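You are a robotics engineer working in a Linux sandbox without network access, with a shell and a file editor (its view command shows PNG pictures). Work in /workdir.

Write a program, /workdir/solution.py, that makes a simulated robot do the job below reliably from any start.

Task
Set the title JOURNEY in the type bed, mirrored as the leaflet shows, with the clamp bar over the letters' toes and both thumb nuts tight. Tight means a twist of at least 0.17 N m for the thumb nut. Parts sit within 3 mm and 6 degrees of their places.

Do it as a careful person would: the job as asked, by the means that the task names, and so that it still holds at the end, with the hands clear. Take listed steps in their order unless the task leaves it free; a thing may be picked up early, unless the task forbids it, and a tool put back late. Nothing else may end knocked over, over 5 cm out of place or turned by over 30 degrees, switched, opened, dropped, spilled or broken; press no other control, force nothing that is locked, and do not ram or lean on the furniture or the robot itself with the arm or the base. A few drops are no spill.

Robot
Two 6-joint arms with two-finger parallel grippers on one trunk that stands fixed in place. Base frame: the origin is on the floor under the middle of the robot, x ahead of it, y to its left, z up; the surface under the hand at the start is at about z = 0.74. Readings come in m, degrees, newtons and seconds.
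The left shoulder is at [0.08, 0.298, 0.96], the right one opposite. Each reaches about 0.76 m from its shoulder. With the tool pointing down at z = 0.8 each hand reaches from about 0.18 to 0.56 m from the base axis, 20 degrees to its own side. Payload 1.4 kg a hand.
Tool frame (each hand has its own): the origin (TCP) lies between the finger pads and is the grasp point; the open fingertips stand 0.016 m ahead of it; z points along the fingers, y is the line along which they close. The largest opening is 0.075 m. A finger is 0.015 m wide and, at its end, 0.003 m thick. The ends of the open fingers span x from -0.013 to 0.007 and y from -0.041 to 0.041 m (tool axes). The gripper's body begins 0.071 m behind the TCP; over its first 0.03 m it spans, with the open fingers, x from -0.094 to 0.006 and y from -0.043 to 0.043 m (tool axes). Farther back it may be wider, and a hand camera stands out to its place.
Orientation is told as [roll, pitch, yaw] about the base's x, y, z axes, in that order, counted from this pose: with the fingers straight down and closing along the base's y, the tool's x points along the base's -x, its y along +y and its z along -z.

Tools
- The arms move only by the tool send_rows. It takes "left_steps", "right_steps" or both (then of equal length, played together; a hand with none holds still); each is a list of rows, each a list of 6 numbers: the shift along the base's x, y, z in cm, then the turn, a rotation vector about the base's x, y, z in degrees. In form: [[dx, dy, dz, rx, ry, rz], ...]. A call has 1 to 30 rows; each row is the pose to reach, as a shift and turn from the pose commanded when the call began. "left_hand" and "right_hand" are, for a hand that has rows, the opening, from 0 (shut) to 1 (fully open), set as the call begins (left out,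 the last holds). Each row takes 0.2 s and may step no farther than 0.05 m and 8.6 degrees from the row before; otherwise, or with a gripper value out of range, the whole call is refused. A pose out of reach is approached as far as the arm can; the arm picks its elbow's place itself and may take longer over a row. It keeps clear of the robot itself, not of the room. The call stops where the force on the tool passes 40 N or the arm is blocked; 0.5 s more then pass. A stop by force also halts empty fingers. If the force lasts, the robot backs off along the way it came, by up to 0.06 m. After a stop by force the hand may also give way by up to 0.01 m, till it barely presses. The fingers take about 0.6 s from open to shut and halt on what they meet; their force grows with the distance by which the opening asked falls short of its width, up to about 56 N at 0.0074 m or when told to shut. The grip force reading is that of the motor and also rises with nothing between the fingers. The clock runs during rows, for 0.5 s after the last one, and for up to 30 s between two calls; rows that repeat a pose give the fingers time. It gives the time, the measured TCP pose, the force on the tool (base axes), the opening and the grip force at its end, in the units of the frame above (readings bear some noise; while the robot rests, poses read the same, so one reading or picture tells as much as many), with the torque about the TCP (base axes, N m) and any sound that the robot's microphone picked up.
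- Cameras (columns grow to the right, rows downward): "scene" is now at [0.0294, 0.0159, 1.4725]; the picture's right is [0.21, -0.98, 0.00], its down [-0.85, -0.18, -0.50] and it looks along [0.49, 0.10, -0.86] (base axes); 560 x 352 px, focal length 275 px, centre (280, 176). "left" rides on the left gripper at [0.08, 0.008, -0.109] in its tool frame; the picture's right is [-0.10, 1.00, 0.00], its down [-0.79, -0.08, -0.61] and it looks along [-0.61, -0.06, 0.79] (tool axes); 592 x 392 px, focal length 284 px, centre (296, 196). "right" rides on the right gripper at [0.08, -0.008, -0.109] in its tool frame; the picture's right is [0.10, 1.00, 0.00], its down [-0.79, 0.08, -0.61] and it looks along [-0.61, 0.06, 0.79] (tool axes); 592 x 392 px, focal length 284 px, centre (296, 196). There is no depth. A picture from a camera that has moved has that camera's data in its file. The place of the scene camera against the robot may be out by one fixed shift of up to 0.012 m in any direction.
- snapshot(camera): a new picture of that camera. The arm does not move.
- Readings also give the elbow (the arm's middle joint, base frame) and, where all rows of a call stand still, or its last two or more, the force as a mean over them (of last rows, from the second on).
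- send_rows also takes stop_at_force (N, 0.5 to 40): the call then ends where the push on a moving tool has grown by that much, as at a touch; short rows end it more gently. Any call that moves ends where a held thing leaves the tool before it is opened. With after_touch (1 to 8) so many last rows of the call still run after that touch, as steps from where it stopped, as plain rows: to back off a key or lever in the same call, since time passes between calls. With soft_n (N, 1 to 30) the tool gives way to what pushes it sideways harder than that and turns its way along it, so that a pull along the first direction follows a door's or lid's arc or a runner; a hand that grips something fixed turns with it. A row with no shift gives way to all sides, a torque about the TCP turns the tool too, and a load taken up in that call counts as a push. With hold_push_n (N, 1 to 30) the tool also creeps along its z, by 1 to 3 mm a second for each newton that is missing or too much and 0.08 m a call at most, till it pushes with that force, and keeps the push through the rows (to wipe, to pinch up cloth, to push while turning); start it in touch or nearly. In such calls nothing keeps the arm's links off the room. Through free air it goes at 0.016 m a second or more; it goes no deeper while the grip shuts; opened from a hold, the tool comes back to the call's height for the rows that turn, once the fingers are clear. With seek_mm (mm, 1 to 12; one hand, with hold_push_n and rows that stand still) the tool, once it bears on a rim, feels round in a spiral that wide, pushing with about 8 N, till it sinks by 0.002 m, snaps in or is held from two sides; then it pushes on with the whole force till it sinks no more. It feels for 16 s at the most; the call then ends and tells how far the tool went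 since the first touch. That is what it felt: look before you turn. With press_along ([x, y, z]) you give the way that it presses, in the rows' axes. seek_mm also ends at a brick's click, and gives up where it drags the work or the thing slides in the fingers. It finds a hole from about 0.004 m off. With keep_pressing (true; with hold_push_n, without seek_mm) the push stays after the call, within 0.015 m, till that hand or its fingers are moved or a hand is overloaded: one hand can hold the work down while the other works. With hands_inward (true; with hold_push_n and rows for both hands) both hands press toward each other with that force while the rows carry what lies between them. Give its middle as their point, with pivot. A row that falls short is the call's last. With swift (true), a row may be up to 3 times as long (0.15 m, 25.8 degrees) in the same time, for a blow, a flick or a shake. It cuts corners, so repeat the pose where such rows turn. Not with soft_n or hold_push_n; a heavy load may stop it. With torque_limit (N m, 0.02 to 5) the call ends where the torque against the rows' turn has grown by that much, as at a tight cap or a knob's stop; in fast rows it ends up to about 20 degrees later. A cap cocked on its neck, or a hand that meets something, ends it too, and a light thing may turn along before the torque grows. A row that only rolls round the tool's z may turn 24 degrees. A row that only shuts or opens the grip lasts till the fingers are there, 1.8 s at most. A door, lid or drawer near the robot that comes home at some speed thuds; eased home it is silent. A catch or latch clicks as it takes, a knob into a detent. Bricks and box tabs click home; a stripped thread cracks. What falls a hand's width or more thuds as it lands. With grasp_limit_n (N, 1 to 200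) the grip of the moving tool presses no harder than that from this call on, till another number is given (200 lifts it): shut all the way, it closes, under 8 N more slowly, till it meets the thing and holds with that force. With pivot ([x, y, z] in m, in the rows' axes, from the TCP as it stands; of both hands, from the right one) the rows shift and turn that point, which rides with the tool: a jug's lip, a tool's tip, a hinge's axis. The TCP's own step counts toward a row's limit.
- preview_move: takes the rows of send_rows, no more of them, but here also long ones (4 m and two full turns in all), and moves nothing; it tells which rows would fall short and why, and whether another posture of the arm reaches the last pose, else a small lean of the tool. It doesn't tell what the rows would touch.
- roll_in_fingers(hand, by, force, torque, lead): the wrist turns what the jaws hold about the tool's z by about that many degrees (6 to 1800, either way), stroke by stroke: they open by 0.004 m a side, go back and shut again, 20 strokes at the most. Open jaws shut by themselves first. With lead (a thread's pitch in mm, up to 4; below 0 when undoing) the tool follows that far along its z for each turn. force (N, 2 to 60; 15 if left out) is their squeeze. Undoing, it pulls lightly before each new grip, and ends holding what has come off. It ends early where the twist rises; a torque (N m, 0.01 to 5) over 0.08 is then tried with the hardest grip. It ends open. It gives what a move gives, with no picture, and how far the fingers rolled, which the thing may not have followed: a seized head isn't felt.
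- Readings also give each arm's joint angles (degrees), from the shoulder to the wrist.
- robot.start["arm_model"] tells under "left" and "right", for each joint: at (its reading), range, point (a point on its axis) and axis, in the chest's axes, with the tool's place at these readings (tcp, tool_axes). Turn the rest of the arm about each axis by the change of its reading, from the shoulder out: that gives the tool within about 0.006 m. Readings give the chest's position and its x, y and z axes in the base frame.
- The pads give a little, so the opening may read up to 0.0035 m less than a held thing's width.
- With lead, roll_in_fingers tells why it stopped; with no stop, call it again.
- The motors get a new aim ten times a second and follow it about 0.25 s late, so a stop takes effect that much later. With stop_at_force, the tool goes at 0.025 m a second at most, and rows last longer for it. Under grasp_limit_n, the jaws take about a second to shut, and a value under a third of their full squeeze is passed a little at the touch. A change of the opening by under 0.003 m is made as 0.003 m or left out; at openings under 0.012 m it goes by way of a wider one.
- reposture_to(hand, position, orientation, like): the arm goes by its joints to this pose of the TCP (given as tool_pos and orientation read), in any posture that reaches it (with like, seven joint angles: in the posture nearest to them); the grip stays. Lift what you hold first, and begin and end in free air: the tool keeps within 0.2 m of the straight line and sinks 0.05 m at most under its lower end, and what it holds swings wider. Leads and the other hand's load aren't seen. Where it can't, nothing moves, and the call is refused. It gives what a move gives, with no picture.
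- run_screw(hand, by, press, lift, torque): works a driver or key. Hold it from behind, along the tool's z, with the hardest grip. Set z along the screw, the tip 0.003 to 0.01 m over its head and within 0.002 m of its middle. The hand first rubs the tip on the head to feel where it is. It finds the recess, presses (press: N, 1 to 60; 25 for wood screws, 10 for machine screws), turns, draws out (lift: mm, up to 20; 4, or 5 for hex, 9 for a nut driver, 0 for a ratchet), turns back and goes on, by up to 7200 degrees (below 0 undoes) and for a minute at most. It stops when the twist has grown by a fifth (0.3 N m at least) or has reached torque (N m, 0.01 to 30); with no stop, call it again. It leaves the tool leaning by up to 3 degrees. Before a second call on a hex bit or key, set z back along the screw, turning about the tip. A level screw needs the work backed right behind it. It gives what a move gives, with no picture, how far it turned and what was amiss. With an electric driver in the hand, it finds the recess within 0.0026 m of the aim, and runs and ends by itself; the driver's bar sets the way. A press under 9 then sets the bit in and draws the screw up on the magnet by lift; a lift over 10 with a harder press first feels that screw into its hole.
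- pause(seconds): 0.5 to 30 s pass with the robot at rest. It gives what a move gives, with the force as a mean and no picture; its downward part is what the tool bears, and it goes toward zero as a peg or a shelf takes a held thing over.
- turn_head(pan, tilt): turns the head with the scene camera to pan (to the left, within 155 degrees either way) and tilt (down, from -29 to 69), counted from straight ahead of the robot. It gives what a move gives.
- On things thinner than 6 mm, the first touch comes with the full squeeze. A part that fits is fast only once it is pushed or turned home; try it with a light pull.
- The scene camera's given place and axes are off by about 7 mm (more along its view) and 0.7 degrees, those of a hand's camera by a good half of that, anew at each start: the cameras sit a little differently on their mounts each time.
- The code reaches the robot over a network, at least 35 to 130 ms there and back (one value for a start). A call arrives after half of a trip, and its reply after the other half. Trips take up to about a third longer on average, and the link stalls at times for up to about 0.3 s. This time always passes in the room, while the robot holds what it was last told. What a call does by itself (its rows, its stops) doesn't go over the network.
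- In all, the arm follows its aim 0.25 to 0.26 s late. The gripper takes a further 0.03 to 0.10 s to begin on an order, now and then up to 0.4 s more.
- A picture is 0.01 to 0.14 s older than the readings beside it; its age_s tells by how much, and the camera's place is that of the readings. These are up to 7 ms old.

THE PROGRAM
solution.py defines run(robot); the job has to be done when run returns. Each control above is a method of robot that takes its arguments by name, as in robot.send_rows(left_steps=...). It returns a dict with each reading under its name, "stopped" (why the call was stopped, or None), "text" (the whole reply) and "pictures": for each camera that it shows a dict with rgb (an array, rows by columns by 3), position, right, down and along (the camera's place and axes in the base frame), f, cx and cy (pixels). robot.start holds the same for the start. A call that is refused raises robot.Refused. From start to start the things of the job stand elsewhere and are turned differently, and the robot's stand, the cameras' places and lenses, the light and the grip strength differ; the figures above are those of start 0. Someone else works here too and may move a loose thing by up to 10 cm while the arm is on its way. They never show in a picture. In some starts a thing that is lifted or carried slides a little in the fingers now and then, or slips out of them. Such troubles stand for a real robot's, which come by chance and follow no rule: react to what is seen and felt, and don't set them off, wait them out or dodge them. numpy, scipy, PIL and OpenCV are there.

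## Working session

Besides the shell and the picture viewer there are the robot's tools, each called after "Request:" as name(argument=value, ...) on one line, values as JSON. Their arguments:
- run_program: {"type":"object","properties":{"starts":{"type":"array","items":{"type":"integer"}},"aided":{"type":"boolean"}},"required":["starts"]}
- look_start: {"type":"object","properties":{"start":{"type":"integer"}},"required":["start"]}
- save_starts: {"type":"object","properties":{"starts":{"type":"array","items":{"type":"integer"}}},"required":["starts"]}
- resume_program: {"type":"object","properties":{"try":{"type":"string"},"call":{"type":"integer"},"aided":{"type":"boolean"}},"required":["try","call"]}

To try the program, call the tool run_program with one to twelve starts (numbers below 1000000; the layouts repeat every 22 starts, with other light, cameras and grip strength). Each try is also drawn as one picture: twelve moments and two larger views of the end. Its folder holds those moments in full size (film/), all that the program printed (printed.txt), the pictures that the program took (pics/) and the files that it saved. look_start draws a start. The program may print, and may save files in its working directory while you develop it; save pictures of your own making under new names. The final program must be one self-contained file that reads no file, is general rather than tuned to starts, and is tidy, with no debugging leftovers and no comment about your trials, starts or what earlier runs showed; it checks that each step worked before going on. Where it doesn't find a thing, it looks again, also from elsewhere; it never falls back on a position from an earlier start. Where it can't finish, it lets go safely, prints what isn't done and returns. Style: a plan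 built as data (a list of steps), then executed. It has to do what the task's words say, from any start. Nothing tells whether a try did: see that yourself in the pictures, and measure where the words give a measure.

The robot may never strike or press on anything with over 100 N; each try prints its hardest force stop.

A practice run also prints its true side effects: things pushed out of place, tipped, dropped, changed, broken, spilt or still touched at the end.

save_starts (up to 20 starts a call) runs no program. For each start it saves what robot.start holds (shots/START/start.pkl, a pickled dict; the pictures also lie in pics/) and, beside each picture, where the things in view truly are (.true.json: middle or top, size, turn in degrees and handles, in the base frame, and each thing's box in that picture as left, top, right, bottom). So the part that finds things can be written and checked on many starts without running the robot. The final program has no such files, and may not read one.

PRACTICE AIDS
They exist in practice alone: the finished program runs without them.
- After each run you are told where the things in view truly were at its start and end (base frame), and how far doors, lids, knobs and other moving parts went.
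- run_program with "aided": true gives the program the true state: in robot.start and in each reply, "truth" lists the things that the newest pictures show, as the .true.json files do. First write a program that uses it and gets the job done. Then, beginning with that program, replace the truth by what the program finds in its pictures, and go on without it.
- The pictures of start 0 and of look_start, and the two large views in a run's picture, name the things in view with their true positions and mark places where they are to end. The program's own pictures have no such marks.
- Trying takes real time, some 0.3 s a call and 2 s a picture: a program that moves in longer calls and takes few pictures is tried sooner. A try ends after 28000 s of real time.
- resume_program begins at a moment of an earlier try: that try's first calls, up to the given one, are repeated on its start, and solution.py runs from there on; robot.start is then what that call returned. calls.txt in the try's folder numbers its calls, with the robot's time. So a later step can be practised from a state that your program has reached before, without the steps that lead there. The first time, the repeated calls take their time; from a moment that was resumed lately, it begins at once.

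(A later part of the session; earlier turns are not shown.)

```bash
cd /workdir && cat build.sh && wc -l src/*.py && cat src/a_geometry.py src/b_shapes.py
```

```text
#!/bin/bash
# build.sh [debug tail]
cd /workdir; cat src/*.py > dev/sol.py; cp dev/sol.py solution.py; for f in "$@"; do cat $f >> solution.py; done
  149 src/a_geometry.py
  298 src/b_shapes.py
  157 src/c_vision.py
  127 src/d_arm.py
   43 src/e_calibration.py
   66 src/f_overview.py
  162 src/g_finding.py
 1002 total
"""Sets the title JOURNEY in the type bed, lays the clamp bar over the toes and tightens both thumb nuts.

Lengths are in mm, angles in degrees, poses are 4 x 4 matrices in the base frame. Things are found by fitting
edge models of them to the pictures; the job itself is the list PLAN at the end of the file.
"""
import functools
import itertools
import math
import typing

import cv2
import numpy as np
from scipy import ndimage, optimize
from scipy.spatial import distance
from scipy.spatial.transform import Rotation

TITLE = "JOURNEY"
TABLE = 740.0
TRAVEL_HEIGHT = TABLE + 58      # nothing on the hand or in it travels lower than this
SIDES = {"left": 1, "right": -1}


class Trouble(Exception):
    """An attempt at a step went wrong; the step may be tried again."""


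# ---------------------------------------------------------------- poses

def move(x=0.0, y=0.0, z=0.0):
    return np.array([[1.0, 0, 0, x], [0, 1, 0, y], [0, 0, 1, z], [0, 0, 0, 1]])


def rx(angle):
    c, s = math.cos(math.radians(angle)), math.sin(math.radians(angle))
    return np.array([[1, 0, 0, 0], [0, c, -s, 0], [0, s, c, 0], [0, 0, 0, 1]])


def ry(angle):
    c, s = math.cos(math.radians(angle)), math.sin(math.radians(angle))
    return np.array([[c, 0, s, 0], [0, 1, 0, 0], [-s, 0, c, 0], [0, 0, 0, 1]])


def rz(angle):
    c, s = math.cos(math.radians(angle)), math.sin(math.radians(angle))
    return np.array([[c, -s, 0, 0], [s, c, 0, 0], [0, 0, 1, 0], [0, 0, 0, 1]])


def pose(rotation, place=(0, 0, 0)):
    result = move(*place)
    result[:3, :3] = rotation[:3, :3]
    return result


def inv(frame):
    return pose(frame[:3, :3].T, -frame[:3, 3] @ frame[:3, :3])


def at(frame, points):
    return np.asarray(points, float) @ frame[:3, :3].T + frame[:3, 3]


def nudge(frame, change):
    """Turns a pose about its own origin by change[:3] and shifts it by change[3:], both in base axes."""
    return pose(cv2.Rodrigues(np.radians(change[:3]))[0] @ frame[:3, :3], frame[:3, 3] + change[3:])


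def apart(a, b):
    """The change that nudges b into a."""
    return np.r_[Rotation.from_matrix(a[:3, :3] @ b[:3, :3].T).as_rotvec(degrees=True), a[:3, 3] - b[:3, 3]]


def between(a, b, step):
    """Poses along the straight way from a to b, each no more than a row's turn and this step from the last."""
    change = apart(b, a)
    count = max(1, math.ceil(max(length(change[:3]) / 8, length(change[3:]) / step)))
    return [nudge(a, change * (i + 1) / count) for i in range(count)]


def length(vectors):
    return np.linalg.norm(vectors, axis=-1)


def unit(vectors):
    vectors = np.asarray(vectors, float)
    return vectors / np.maximum(length(vectors), 1e-12)[..., None]


def angle_between(a, b):
    return np.degrees(np.arccos(np.clip(unit(a) @ unit(b), -1, 1)))


def tilt(frame):
    return math.degrees(math.acos(max(-1.0, min(1.0, frame[2, 2]))))


def heading(frame):
    return math.degrees(math.atan2(frame[1, 0], frame[0, 0]))


def level(frame, height):
    """The same pose, lying flat at this height."""
    return move(*frame[:2, 3], height) @ rz(heading(frame))


def lean(toward, angle):
    return rz(toward) @ ry(angle) @ rz(-toward)


def belief(degrees, millimetres):
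    """The information matrix of a pose that is known this well."""
    return np.diag(np.r_[np.broadcast_to(degrees, 3), np.broadcast_to(millimetres, 3)] ** -2.0)


def disc(radius, step, heights=(0,)):
    ticks = np.arange(-(radius // step), radius // step + 1) * step
    return np.array([p for p in itertools.product(ticks, ticks, heights) if math.hypot(*p[:2]) <= radius * 1.05])


# ---------------------------------------------------------------- the arms' joints

DOWN = np.diag([-1.0, 1, -1, 1])
JOINT_LOW = np.array([-145.0, -85, 28, -86, 5, -116])       # a little inside the joints' ranges
JOINT_HIGH = np.array([170.0, 115, 152, 86, 175, 116])


def forward(side, q):
    s = SIDES[side]
    return (move(60, 300 * s, 960) @ rz(-s * q[0]) @ move(20) @ ry(q[1]) @ move(z=264) @ ry(q[2] - 90)
            @ move(245, 0, 60) @ ry(q[3] - 90) @ move(z=-74) @ rx(s * (q[4] - 90)) @ rz(s * q[5])
            @ move(-44, 0, -166.3) @ DOWN)


def inverse(side, tool):
    """Joint angles for a tool pose; beyond the reach the elbow comes out straighter than it can be."""
    s = SIDES[side]
    wrist = at(tool, (-44, 0, -166.3)) - (60, 300 * s, 960)
    azimuth = math.degrees(math.atan2(wrist[1], wrist[0]))
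    hand = rz(-azimuth) @ tool @ DOWN
    pitch = math.atan2(hand[0, 2], hand[2, 2])
    out, up = math.hypot(*wrist[:2]) - 20 + 74 * math.sin(pitch), wrist[2] + 74 * math.cos(pitch)
    upper, fore = 264.0, math.hypot(245, 60)
    bend = math.acos(max(-1.0, min(1.0, (out ** 2 + up ** 2 - upper ** 2 - fore ** 2) / (2 * upper * fore))))
    shoulder = math.degrees(math.atan2(out, up) - math.atan2(fore * math.sin(bend), upper + fore * math.cos(bend)))
    elbow = math.degrees(bend + math.atan2(60, 245))
    return np.array([-s * azimuth, shoulder, elbow, math.degrees(pitch) + 180 - shoulder - elbow,
                     90 - s * math.degrees(math.asin(max(-1.0, min(1.0, hand[1, 2])))),
                     s * math.degrees(math.atan2(hand[1, 0], hand[1, 1]))])


# ---------------------------------------------------------------- models of the things

class Shape:
    """Edge points for the cameras, and boxes and upright cylinders that hide edges and keep the hand off."""

    def __init__(self, step):
        self.step = step
        self.points, self.tangents, self.outward, self.corners = (np.zeros((0, 3)) for _ in range(4))
        self.boxes, self.cylinders = [], []
        self.glyph = None

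    def middle(self):
        return (self.corners.min(0) + self.corners.max(0)) / 2

    def edge(self, points, tangents, outward):
        self.points = np.r_[self.points, points]
        self.tangents = np.r_[self.tangents, np.broadcast_to(unit(tangents), points.shape)]
        self.outward = np.r_[self.outward, np.broadcast_to(unit(outward), points.shape)]

    def line(self, a, b, outward):
        span = np.subtract(b, a)
        count = max(2, round(length(span) / self.step))
        self.edge(a + np.outer((np.arange(count) + 0.5) / count, span), span, outward)

    def ring(self, middle, radius, up, out=1):
        turns = np.linspace(0, 2 * np.pi, max(12, round(2 * np.pi * radius / min(self.step, 2.5))), endpoint=False)
        rays = np.c_[np.cos(turns), np.sin(turns), 0 * turns]
        self.edge(middle + radius * rays, np.cross((0, 0, 1), rays), rays * out + (0, 0, up))

    def prism(self, outline, axis, low, high, foot=-1):
        """The edges of an anticlockwise outline drawn out along an axis; foot=1 if it stands on another part."""
        def place(point, along):
            return np.roll([along, *point], axis)
        outline = np.array(outline, float)
        spans = np.roll(outline, -1, 0) - outline
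        normals = unit(np.c_[spans[:, 1], -spans[:, 0]])
        for point, span, normal, before in zip(outline, spans, normals, np.roll(normals, 1, 0)):
            self.line(place(point, high), place(point + span, high), place(normal, 1))
            self.line(place(point, low), place(point + span, low), place(normal, foot))
            self.line(place(point, low), place(point, high), place(normal + before, 0))

    def box(self, low, high):
        self.boxes.append(np.sort([low, high], 0).astype(float))
        self.corners = np.r_[self.corners, list(itertools.product(*zip(low, high)))]

    def slab(self, x, y, z, foot=-1):
        self.prism([(x[0], y[0]), (x[1], y[0]), (x[1], y[1]), (x[0], y[1])], 2, *z, foot)
        self.box(*zip(x, y, z))

    def cylinder(self, x, y, radius, low, high):
        self.cylinders.append((x, y, radius, low, high))
        turns = np.linspace(0, 2 * np.pi, 16, endpoint=False)
        self.corners = np.r_[self.corners, [(x + radius * np.cos(t), y + radius * np.sin(t), z)
                                            for t in turns for z in (low, high)]]

    def distance(self, points):
        """How far points lie outside the solid; below zero inside it."""
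        gaps = [np.abs(points - box.mean(0)) - (box[1] - box[0]) / 2 for box in self.boxes]
        gaps += [np.stack([length(points[..., :2] - (x, y)) - radius,
                           np.abs(points[..., 2] - (low + high) / 2) - (high - low) / 2], -1)
                 for x, y, radius, low, high in self.cylinders]
        return np.min([length(np.maximum(gap, 0)) + np.minimum(gap.max(-1), 0) for gap in gaps], 0)

    def hides(self, points, eye):
        sight = eye - points
        sight[np.abs(sight) < 1e-9] = 1e-9
        hidden = np.zeros(len(points), bool)
        for box in self.boxes:
            ends = (box[:, None] - points) / sight
            hidden |= np.maximum(ends.min(0).max(1), 0) < ends.max(0).min(1)
        for x, y, radius, low, high in self.cylinders:
            off = points[:, :2] - (x, y)
            a, b = (sight[:, :2] ** 2).sum(1), (off * sight[:, :2]).sum(1)
            root = np.sqrt(np.maximum(b * b - a * ((off ** 2).sum(1) - radius ** 2), 0))
            ends = (np.array([[low], [high]]) - points[:, 2]) / sight[:, 2]
            enters = np.maximum(np.maximum((-b - root) / a, ends.min(0)), 0)
            hidden |= enters < np.minimum((root - b) / a, ends.max(0))
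        return hidden

    def shows_glyph(self, eye):
        return self.glyph is not None and unit(eye - (0, 0, FACE))[2] > 0.3

    def seen_from(self, eye):
        """The edge points that show from there, the cylinders' outlines among them, and their tangents."""
        parts = [(self.points, self.tangents, self.outward)]
        for x, y, radius, low, high in self.cylinders:
            heights = np.linspace(low, high, 2 + round((high - low) / 2))[1:-1]
            spread = math.acos(min(1.0, radius / max(length(eye[:2] - (x, y)), 1e-6)))
            for turn in math.atan2(eye[1] - y, eye[0] - x) + np.array([-spread, spread]):
                out = np.tile((math.cos(turn), math.sin(turn), 0), (len(heights), 1))
                parts.append((radius * out + (x, y, 0) + np.outer(heights, (0, 0, 1)), out * 0 + (0, 0, 1), out))
        points, tangents, outward = map(np.vstack, zip(*parts))
        shown = ~self.hides(points + 0.05 * outward, eye)
        if self.shows_glyph(eye):
            return np.r_[points[shown], self.glyph.points], np.r_[tangents[shown], self.glyph.tangents]
        return points[shown], tangents[shown]


def arc(x, y, a, b, start, end, count=9):
    turns = np.radians(np.linspace(start, end, count))
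    return list(zip(x + a * np.cos(turns), y + b * np.sin(turns)))


# A letter's frame: origin under the middle of its body, y from toe to head, the mirrored glyph on top.
BODY, FACE, HALF_DEPTH, TOE, TOE_HEIGHT, STROKE = 20.5, 23.0, 13.0, 6.0, 4.6, 1.72
WIDTHS = dict(J=16, O=22, U=20, R=20, N=22, E=18, Y=24, A=24, S=18)
STROKES = dict(
    J=[[(1, 1)] + arc(0, -0.37, 1, 0.63, 0, -169)],
    O=[arc(0, 0, 1, 1, 0, 360, 21)],
    U=[[(-1, 1)] + arc(0, -0.35, 1, 0.65, 180, 360) + [(1, 1)]],
    R=[[(-1, -1), (-1, 1)] + arc(0.02, 0.455, 0.84, 0.545, 90, -90) + [(-1, -0.09)], [(-0.08, -0.09), (1, -1)]],
    N=[[(-1, -1), (-1, 1), (1, -1), (1, 1)]],
    E=[[(1, 1), (-1, 1), (-1, -1), (1, -1)], [(-1, 0), (0.5, 0)]],
    Y=[[(-1, 1), (0, -0.1), (1, 1)], [(0, -0.1), (0, -1)]],
    A=[[(-1, -1), (0, 1), (1, -1)], [(-0.7, -0.4), (0.7, -0.4)]],
    S=[arc(0, 0.5, 1, 0.5, 23, 270) + arc(0, -0.5, 1, 0.5, 90, -159)[1:]])


class Glyph:
    """The outline of a letter's mirrored strokes, and a grid over its face that tells where the ink is."""

    def __init__(self, name):
        half = WIDTHS[name] / 2
        lines = [np.array(stroke) * (3.27 - half, 9.63) for stroke in STROKES[name]]
        self.segments = [pair for line in lines for pair in zip(line, line[1:])]
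        rim = []
        for a, b in self.segments:
            along, count = unit(b - a), max(1, round(length(b - a) / 1.8))
            across = np.array([-along[1], along[0]])
            rim += [(a + (b - a) * (i + 0.5) / count + k * STROKE * across, along)
                    for i in range(count) for k in (-1, 1)]
            rim += [(a - STROKE * along, across), (b + STROKE * along, across)]
        points, tangents = map(np.array, zip(*rim))
        outer = self.off_stroke(points) > -0.15
        self.points, self.tangents = np.insert(points[outer], 2, FACE, 1), np.insert(tangents[outer], 2, 0, 1)
        self.grid = np.array(list(itertools.product(np.arange(1 - half, half), np.arange(-12, 13), [FACE])))
        self.ink = self.inked(self.grid[:, :2])

    def off_stroke(self, points):
        return np.min([length(points - a - np.clip((points - a) @ (b - a) / length(b - a) ** 2, 0, 1)[:, None]
                              * (b - a)) for a, b in self.segments], 0) - STROKE

    def inked(self, points):
        return np.clip(0.5 - self.off_stroke(points), 0, 1)


def letter_shape(width, name=None):
    shape, tip = Shape(2), -HALF_DEPTH - TOE
    shape.prism([(tip, 0), (HALF_DEPTH, 0), (HALF_DEPTH, BODY), (-HALF_DEPTH, BODY), (-HALF_DEPTH, TOE_HEIGHT),
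                 (tip, TOE_HEIGHT)], 0, -width / 2, width / 2)
    shape.box((-width / 2, -HALF_DEPTH, 0), (width / 2, HALF_DEPTH, BODY))
    shape.box((-width / 2, tip, 0), (width / 2, -HALF_DEPTH, TOE_HEIGHT))
    shape.corners = np.r_[shape.corners, [(x * (width / 2 - 2), y * 11, FACE) for x in (-1, 1) for y in (-1, 1)]]
    shape.glyph = Glyph(name) if name else None
    return shape


# The bed's frame: origin on the table under its middle, x toward the first letter, y toward the rear fence.
FLOOR, LEDGE_TOP, FENCE_TOP, STUD_TOP = 10.0, 14.7, 20.0, 35.0
POCKET_END, REAR, REAR_BACK, STUD_X, STUD_Y = 73.0, 28.4, 35.9, 101.2, -14.3
BAR_THICKNESS, KNOB_RADIUS, KNOB_TOP = 8.0, 7.8, 29.5
NUT_RADIUS, HUB_RADIUS, HUB_HEIGHT, NUT_HEIGHT = 12.5, 6.6, 6.0, 18.0
BOARD_THICKNESS = 8.0


def bed_shape():
    shape, inner, outer = Shape(4), POCKET_END, 79.7
    shape.slab((-117, 117), (-42, 42), (0, FLOOR))
    shape.slab((-115.3, 115.3), (-28.8, -5.6), (FLOOR, LEDGE_TOP), 1)
    shape.prism([(-outer, 3.1), (-inner, 3.1), (-inner, REAR), (inner, REAR), (inner, 3.1), (outer, 3.1),
                 (outer, REAR_BACK), (-outer, REAR_BACK)], 2, FLOOR, FENCE_TOP, 1)
    shape.box((-outer, REAR, FLOOR), (outer, REAR_BACK, FENCE_TOP))
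    for k in (-1, 1):
        shape.box((k * inner, 3.1, FLOOR), (k * outer, REAR, FENCE_TOP))
        shape.cylinder(k * STUD_X, STUD_Y, 3, LEDGE_TOP, STUD_TOP - 1)
        shape.ring((k * STUD_X, STUD_Y, LEDGE_TOP), 3, 1)
    return shape


def bar_shape():
    shape = Shape(4)
    shape.slab((-113, 113), (-13.7, 13.7), (0, BAR_THICKNESS - 0.3))
    shape.cylinder(0, 0, KNOB_RADIUS, BAR_THICKNESS - 0.3, KNOB_TOP - 0.6)
    for height in (BAR_THICKNESS - 0.3, KNOB_TOP - 0.6):
        shape.ring((0, 0, height), KNOB_RADIUS, 1)
    for k in (-1, 1):
        shape.ring((k * STUD_X, 0, BAR_THICKNESS - 0.3), 3.5, 1, -1)
    return shape


def nut_shape():
    shape = Shape(2)
    for radius, low, high in ((NUT_RADIUS, HUB_HEIGHT, NUT_HEIGHT), (HUB_RADIUS, 0, HUB_HEIGHT)):
        shape.cylinder(0, 0, radius, low, high)
        shape.ring((0, 0, low), radius, -1)
        shape.ring((0, 0, high), radius, 1)
    shape.ring((0, 0, NUT_HEIGHT), 3.05, 1, -1)
    shape.ring((0, 0, 0), 3.05, -1, -1)
    return shape


def board_shape(long, wide):
    shape = Shape(6)
    shape.slab((-long / 2, long / 2), (-wide / 2, wide / 2), (0, BOARD_THICKNESS))
    return shape


BOARDS = {"letter board": (190, 200), "clamp board": (245, 130)}
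UNREAD = {f"letter {width} wide": width for width in sorted(set(WIDTHS.values()))}
SHAPES = {"bed": bed_shape(), "bar": bar_shape(), "nut": nut_shape(),
          **{name: board_shape(*size) for name, size in BOARDS.items()},
          **{name: letter_shape(width, name) for name, width in WIDTHS.items()},
          **{name: letter_shape(width) for name, width in UNREAD.items()}}
LETTERS = {**WIDTHS, **UNREAD}

# The ways in which things can lie on a flat top, upright first.
RESTS = {"nut": [rx(0), ry(48), ry(90), ry(180)], "bar": [rx(0), rx(103), rx(-103)],
         **dict.fromkeys(LETTERS, [rx(0), ry(90), ry(-90), rx(-90), rx(110), rx(180)])}


class Thing:
    def __init__(self, name, frame, score=0.0, evidence=0.0):
        self.name, self.pose, self.score, self.evidence = name, frame, score, evidence

    @property
    def shape(self):
        return SHAPES[self.name]

    @property
    def middle(self):
        return at(self.pose, self.shape.middle)

    def distance(self, points):
        return self.shape.distance(at(inv(self.pose), points))


def floor_at(points, flat_things):
    """The height of the table, or of the board or bed on it, under these points."""
    heights = np.full(np.shape(points)[:-1], TABLE)
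    for thing in flat_things:
        local = at(inv(thing.pose), points)[..., :2]
        for low, high in thing.shape.boxes:
            over = ((local > low[:2]) & (local < high[:2])).all(-1)
            heights = np.where(over, np.maximum(heights, TABLE + high[2]), heights)
    return heights


def resting(shape, rotation, place, height):
    """The pose of a shape so turned, with its middle over a place and its lowest point at a height."""
    middle = at(pose(rotation), shape.middle)
    return pose(rotation, (*(place[:2] - middle[:2]), height - at(pose(rotation), shape.corners)[:, 2].min()))


# ---------------------------------------------------------------- the hand, in its tool frame

TIP, FULL_GAP = 16.0, 75.0
MOUNTS = {"left": move(80.3, 7.6, -109) @ rz(95.61) @ rx(-37.755),
          "right": move(80, -7.9, -109.6) @ rz(84.42) @ rx(-37.755)}


def finger_section(z):
    """A finger's back and front edge along x, and its thickness, at this place along the tool."""
    return (-7 - 0.82 * (TIP - z), np.interp(z, (-12, TIP), (7.3, 6)),
            np.interp(z, (-57, -40, -12, TIP), (25, 18.1, 6.8, 2.75)))


def finger_corners(gap, sign, heights):
    return [(x, sign * (gap / 2 + y), z) for z in heights for back, front, thick in [finger_section(z)]
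            for x, y in ((back, 0), (front, 0), (front, thick), (back, min(thick, 5)))]


def fingers_shape():
    """The edges of the fully open fingers that their own camera sees."""
    shape = Shape(2.5)
    for k in (-1, 1):
        inner = k * FULL_GAP / 2
        fronts = [(front, inner + k * thick, z) for z in (TIP, -12, -40) for _, front, thick in [finger_section(z)]]
        pad = [(6, inner, TIP), (-7, inner, TIP), (finger_section(-20)[0], inner + k, -20)]
        for a, b in itertools.chain(zip(fronts, fronts[1:]), zip(pad, pad[1:]), [(fronts[0], pad[0])]):
            shape.line(a, b, (0, 0, 1))
    return shape


@functools.cache
def hand_points(gap):
    """Points all over the fingers, the gripper's body, the wrist and the camera."""
    points = []
    for z in (16, 13, 10, 7, 4, 0, -6, -14, -24, -36, -50):
        back, front, thick = finger_section(z)
        points += [(x, k * (gap / 2 + y), z) for k in (-1, 1) for y in (0, thick)
                   for x in np.linspace(back, front, 4 if z == TIP or z < 4 else 2)]
    points += itertools.product((-96, -60, -25, 7), (-gap / 2 - 25, 0, gap / 2 + 25), (-52, -100))
    points += itertools.product((-85, -5), (-40, 40), (-170,))
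    points += [(x, y, z) for x, z in ((97, -96), (111, -114), (80, -140)) for y in (-29, 29)]
    return np.array(points, float)
```

```bash
cd /workdir && cat src/c_vision.py src/d_arm.py
```

```text
# ---------------------------------------------------------------- fitting models to a picture

def sample(image, pixels, how=cv2.INTER_LINEAR):
    pixels = np.asarray(pixels, np.float32)
    if pixels.size == 0:
        return np.zeros(pixels.shape[:-1] + image.shape[2:], image.dtype)
    values = cv2.remap(image, pixels.reshape(len(pixels), -1, 2), None, how)
    return values.reshape(pixels.shape[:-1] + image.shape[2:])


class View:
    """A picture, the pose of its camera, and a mask of the pixels that nothing known covers."""

    def __init__(self, picture, camera):
        self.picture, self.camera, self.eye = picture, camera, camera[:3, 3]
        self.f, self.centre = picture["f"], np.array([picture["cx"], picture["cy"]]) - 0.5
        self.colour = cv2.GaussianBlur(np.asarray(picture["rgb"], np.float32) + 25, (0, 0), 0.7)
        self.free = np.pad(np.ones(np.subtract(self.colour.shape[:2], 4), np.uint8), 2)

    def pixels(self, points):
        local = (points - self.eye) @ self.camera[:3, :3]
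        return local[..., :2] / np.maximum(local[..., 2:], 1) * self.f + self.centre

    def on_plane(self, pixel, height):
        ray = self.camera[:3, :3] @ np.r_[(pixel - self.centre) / self.f, 1]
        return self.eye + ray * (height - self.eye[2]) / min(ray[2], -1e-3)

    def shows(self, points):
        return sample(self.free, self.pixels(points), cv2.INTER_NEAREST) > 0

    def has(self, place, radius):
        """Whether all round a place is in view, near enough and from steeply enough above."""
        ring = place + radius * np.array([(1, 0, 0), (-1, 0, 0), (0, 1, 0), (0, -1, 0)])
        return self.shows(ring).all() and unit(self.eye - place)[2] > 0.55 and length(self.eye - place) < 340

    def cover(self, points, rim=2):
        hull = cv2.convexHull(np.clip(np.round(self.pixels(points)), -3000, 3000).astype(np.int32))
        cv2.fillConvexPoly(self.free, hull, 0)
        cv2.polylines(self.free, [hull], True, 0, 2 * rim)

    def without(self, things):
        """The same view with these things masked out."""
        other = View(self.picture, self.camera)
        other.free = self.free.copy()
        for thing in things:
            for part in np.split(thing.shape.corners, [8]) if thing.name == "bar" else [thing.shape.corners]:
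                other.cover(at(thing.pose, part))
        return other

    def warmth(self):
        """About 0 on the table and on ink, 0.5 on wood, 1 on brass."""
        return np.log(self.colour[..., 0] / self.colour[..., 2])

    def edge_maps(self):
        """For eight directions, how near each pixel lies to an edge that runs across that direction."""
        dx, dy = (cv2.Sobel(np.log(self.colour), -1, *order, scale=1 / 8) for order in ((1, 0), (0, 1)))
        xx, xy, yy = (dx * dx).sum(2), (dx * dy).sum(2), (dy * dy).sum(2)
        strength = (xx + yy) / (xx + yy + 0.06 ** 2) * cv2.erode(self.free, np.ones((3, 3)))
        maps = []
        for turn in np.arange(8) * np.pi / 8:
            c, s = math.cos(turn), math.sin(turn)
            share = (xx * c * c + 2 * xy * c * s + yy * s * s) / (xx + yy + 1e-9)
            near = cv2.blur(cv2.dilate((strength * share ** 6).astype(np.float32), np.ones((3, 3))), (5, 5))
            maps.append(np.where(self.free, near, 0.2))
        return np.array(maps)

    def edges_of(self, shape, frame):
        points, tangents = shape.seen_from(at(inv(frame), self.eye))
        return at(frame, points), tangents @ frame[:3, :3].T

    def probe(self, points, tangents, reach):
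        """For model edge points: their normals in the picture, the way to the best edge there, and its weight."""
        pixels = self.pixels(points)
        along = unit(self.pixels(points + 0.1 * tangents) - pixels)
        normals = np.c_[-along[:, 1], along[:, 0]]
        steps = np.arange(-math.ceil(2.2 * reach) - 1, math.ceil(2.2 * reach) + 1.01, 0.5)
        rungs = pixels[:, None] + steps[None, :, None] * normals[:, None]
        profile = sum(sample(self.colour, rungs + k * along[:, None]) for k in (-1.3, 0, 1.3)) / 3
        slope = length(profile[:, 2:] - profile[:, :-2]) * sample(self.free, rungs[:, 1:-1], cv2.INTER_NEAREST)
        before, here, after = slope[:, :-2], slope[:, 1:-1], slope[:, 2:]
        peak = (here > before) & (here >= after) & (before > 0) & (after > 0)
        offsets = steps[2:-2] + peak * 0.25 * (before - after) / np.minimum(before - 2 * here + after, -1e-6)
        contrast = (here / np.maximum(profile[:, 2:-2].mean(2), 1)) ** 2
        weights = peak * contrast / (contrast + 0.06 ** 2) * np.exp(-0.5 * (offsets / reach) ** 2)
        best = np.arange(len(points)), weights.argmax(1)
        return normals, offsets[best], weights[best]

    def fit(self, shape, frame, trust, reaches=(3, 2, 2, 1.5, 1, 1), expected=None):
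        """Pulls a model onto the picture's edges; trust tells how firmly it is held near the expected pose."""
        expected = frame if expected is None else expected
        for reach in reaches:
            points, tangents = self.edges_of(shape, frame)
            shown = self.shows(points)
            if shown.sum() < 12:
                return Fit(frame, 0.0, 0.0, 0.0, trust)
            points = points[shown]
            normals, offsets, weights = self.probe(points, tangents[shown], reach)
            local = (points - self.eye) @ self.camera[:3, :3]
            pull = np.c_[normals, -(normals * local[:, :2]).sum(1) / local[:, 2]] * self.f / local[:, 2:]
            pull = pull @ self.camera[:3, :3].T
            jacobian = np.c_[np.radians(np.cross(points - frame[:3, 3], pull)), pull]
            drift, misfit = trust @ apart(frame, expected), 0
            for _ in range(3):
                weighted = jacobian.T * (weights / (0.7 * reach) ** 2 / (1 + (misfit / (0.5 * reach)) ** 2))
                change = np.linalg.solve(weighted @ jacobian + trust, weighted @ offsets - drift)
                misfit = offsets - jacobian @ change
            frame = nudge(frame, change)
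        hits = self.pixels(points) + offsets[:, None] * normals
        shares = 5 / np.exp(-distance.cdist(hits, hits, "sqeuclidean") / 8).sum(1)
        return Fit(frame, np.average(weights, weights=shares), (weights - 0.4) @ shares, shown.mean(),
                   weighted @ jacobian)

    def scan(self, shape, frame, shifts, most=120):
        """The shift that lays a model best on the picture's edges: the shifted pose and a rough score."""
        points, tangents = self.edges_of(shape, frame)
        along = self.pixels(points + 0.1 * tangents) - self.pixels(points)
        bins = np.round(np.arctan2(along[:, 1], along[:, 0]) / np.pi * 8 + 4).astype(int) % 8
        rarity = np.bincount(bins, minlength=8)[bins] ** -0.5
        chosen = np.searchsorted(np.cumsum(rarity) / rarity.sum(), (np.arange(most) + 0.5) / most)
        axes = self.camera[:3, :3]
        x, y, z = (((points[chosen] - self.eye) @ axes).T[:, None].astype(np.float32)
                   + (shifts @ axes).T[..., None].astype(np.float32))
        scale = np.float32(self.f) / np.maximum(z, 1)
        height, width = self.free.shape
        columns = np.clip(x * scale + np.float32(self.centre[0] + 0.5), 0, width - 1).astype(np.int32)
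        rows = np.clip(y * scale + np.float32(self.centre[1] + 0.5), 0, height - 1).astype(np.int32)
        scores = self.edge_maps.take((bins[chosen] * height + rows) * width + columns).mean(1)
        return move(*shifts[scores.argmax()]) @ frame, scores.max()

    def search(self, shape, frames, shifts, trust, keep, reaches=(4, 3, 2, 2, 1.5, 1, 1)):
        """Scans every guess and fits the most promising ones; the best fit comes first."""
        rough = sorted((self.scan(shape, frame, shifts) for frame in frames), key=lambda pair: -pair[1])
        return ranked(self.fit(shape, frame, trust, reaches) for frame, _ in rough[:keep])

    def ink_match(self, glyph, frame):
        """How well the dark, pale pattern on a letter's face agrees with a glyph, from -1 to 1."""
        points = at(frame, glyph.grid)
        shown = self.shows(points)
        if shown.mean() < 0.6:
            return 0.0
        colour = sample(self.colour, self.pixels(points[shown]))
        return float(np.nan_to_num(np.corrcoef(glyph.ink[shown], colour[:, 2] - 1.5 * colour[:, 0])[0, 1]))


class Fit(typing.NamedTuple):
    pose: np.ndarray
    score: float            # how well the model's edges lie on the picture's, from 0 to 1
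    evidence: float         # pixels of edge explained, less those expected in vain; tells rival fits apart
    shown: float
    information: np.ndarray


def ranked(fits):
    return sorted(fits, key=lambda fit: -fit.evidence)

# ---------------------------------------------------------------- an arm

BODY_FRONT = 205.0      # a hand that stays ahead of this x cannot meet the robot's body
DITHER = np.array([0.4, 0.7, -0.7, 0.7, 0.6, 0.6])
GAZE = np.array([-math.sin(math.radians(20)), 0, math.cos(math.radians(20))])   # a ray well clear of the fingers


class Arm:
    """Takes and gives true poses; read and aim are what the motors read and were last told."""

    def __init__(self, robot, side):
        self.robot, self.side = robot, side
        self.zero = np.zeros(6)
        self.mount, self.mount_score = MOUNTS[side], 0.6
        self.load = None
        self.take(robot.start)
        self.aim = self.read

    def take(self, reply):
        turn = Rotation.from_euler("xyz", reply[f"{self.side}_orientation"], degrees=True).as_matrix()
        self.read = pose(turn, 1000 * np.array(reply[f"{self.side}_tool_pos"])) @ DOWN
        self.gap = 1000 * reply[f"{self.side}_finger_gap"]
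        self.reply = reply

    def true(self, read):
        return forward(self.side, inverse(self.side, read) + self.zero)

    def told(self, tool):
        return forward(self.side, inverse(self.side, tool) - self.zero)

    @property
    def tool(self):
        return self.true(self.read)

    def slack(self, tool):
        """By how many degrees the tightest joint is inside its range at this pose."""
        joints = inverse(self.side, tool) - self.zero
        return min((joints - JOINT_LOW).min(), (JOINT_HIGH - joints).min())

    def outward(self, place):
        return math.degrees(math.atan2(place[1] - 300 * SIDES[self.side], place[0] - 60))

    def rows(self, aims):
        return {f"{self.side}_steps": [[*change[3:] / 10, *change[:3]]
                                       for change in (apart(aim, self.aim) for aim in aims)]}

    def send(self, aims, gap=None, give=28, **options):
        """Plays the aims as rows; the hand may end as far as give from the last one."""
        if gap is not None:
            options[f"{self.side}_hand"] = min(1.0, gap / FULL_GAP)
        while aims:
            count = 30 if all(length(apart(aim, self.aim)[:3]) < 90 for aim in aims[:30]) else 15
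            part, aims = aims[:count], aims[count:]
            self.take(self.robot.send_rows(**self.rows(part), **options))
            self.aim = part[-1]
            miss = apart(self.read, self.aim)
            if self.reply["stopped"] or length(miss[3:]) > give or length(miss[:3]) > 15:
                self.aim = self.read
                raise Trouble(f"the {self.side} arm was held up ({self.reply['stopped'] or 'it fell short'})")

    def follow(self, tools, step=40, **options):
        aims = [self.aim]
        for tool in tools:
            aims += between(aims[-1], self.told(tool), step)
        self.send(aims[1:] + aims[-1:], **options)

    def raised(self, tool, front=-np.inf):
        """The same pose, moved up and ahead as far as the hand and its load need to travel."""
        points = hand_points(FULL_GAP)
        if self.load:
            points = np.r_[points, at(self.load.pose, self.load.shape.corners)]
        return move(*np.maximum((front, -np.inf, TRAVEL_HEIGHT) - at(tool, points).min(0), 0)) @ tool

    def travel(self, goal, **options):
        """Goes by the joints, over everything on the table and clear of the robot's body."""
        ends = [self.raised(tool) for tool in (self.true(self.aim), goal)]
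        joints = [inverse(self.side, tool) for tool in ends]
        fronts = [min(BODY_FRONT, at(tool, hand_points(FULL_GAP))[:, 0].min()) for tool in ends]
        trial = [forward(self.side, q) for q in np.linspace(*joints, 9)]
        steps = np.array([apart(a, b) for a, b in zip(trial, trial[1:])])
        count = 2 + int(max(8 * length(steps[:, :3]).max() / 7.5, 8 * length(steps[:, 3:]).max() / 37,
                            np.abs(joints[1] - joints[0])[:3].max() / 6))
        way = [self.raised(forward(self.side, q), front)
               for q, front in zip(np.linspace(*joints, count), np.linspace(*fronts, count))]
        self.follow(way + [goal], **options)

    def settle(self, goal, within=0.8):
        """In free air: shakes the joints' friction out with a fading dither, so that the hand rests on its aim."""
        for _ in range(3):
            joints = inverse(self.side, goal) - self.zero
            shakes = [forward(self.side, joints + DITHER * (-1) ** i * max(0, 1 - i / 10)) for i in range(12)]
            self.send(between(self.aim, self.told(goal), 20)[:-1] + shakes)
            if length(apart(self.read, self.aim)[3:]) < within:
                return
            self.aim = self.read

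    def view(self):
        """A picture from the hand's camera, with the gripper masked out."""
        tool = self.tool
        view = View(self.robot.snapshot(camera=self.side)["pictures"][self.side], tool @ self.mount)
        for sign, heights in itertools.product((-1, 1), ((TIP, -12), (-12, -57))):
            view.cover(at(tool, finger_corners(self.gap, sign, heights)))
        view.cover(at(tool, list(itertools.product((-90, 7), (-62, 62), (-58, -72)))))
        return view

    def place_camera(self, picture):
        """Learns from the fully open fingers in a picture where the camera sits on the hand."""
        view, fingers = View(picture, MOUNTS[self.side]), fingers_shape()
        guess, _ = view.scan(fingers, move(), disc(12, 1.5, np.arange(-16.5, 17, 1.5)), 60)
        fit = view.fit(fingers, guess, belief(0.25, 5), expected=move())
        if fit.score > self.mount_score:
            self.mount, self.mount_score = inv(fit.pose) @ MOUNTS[self.side], fit.score

    def viewpoints(self, target, distance):
        """Poses in reach from which the camera has the target at this distance, above the fingers."""
        back = move(*-self.mount[:3, 3] - distance * GAZE)
        tools = [move(*target) @ lean(self.outward(target), -away) @ rz(turn) @ DOWN @ ry(nod) @ back
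                 for away in (0, 15, 30, -15) for nod in (0, 20) for turn in range(0, 360, 20)]
        return [tool for tool in tools if self.slack(tool) > 5
                and (at(tool, hand_points(FULL_GAP)).min(0) > (BODY_FRONT, -np.inf, TRAVEL_HEIGHT)).all()]

    def park(self):
        sign = SIDES[self.side]
        spot = move(220, 530 * sign, 950) @ rz(50 * sign) @ DOWN
        if length(apart(self.read, spot)[3:]) > 60:
            self.travel(self.true(spot))
```

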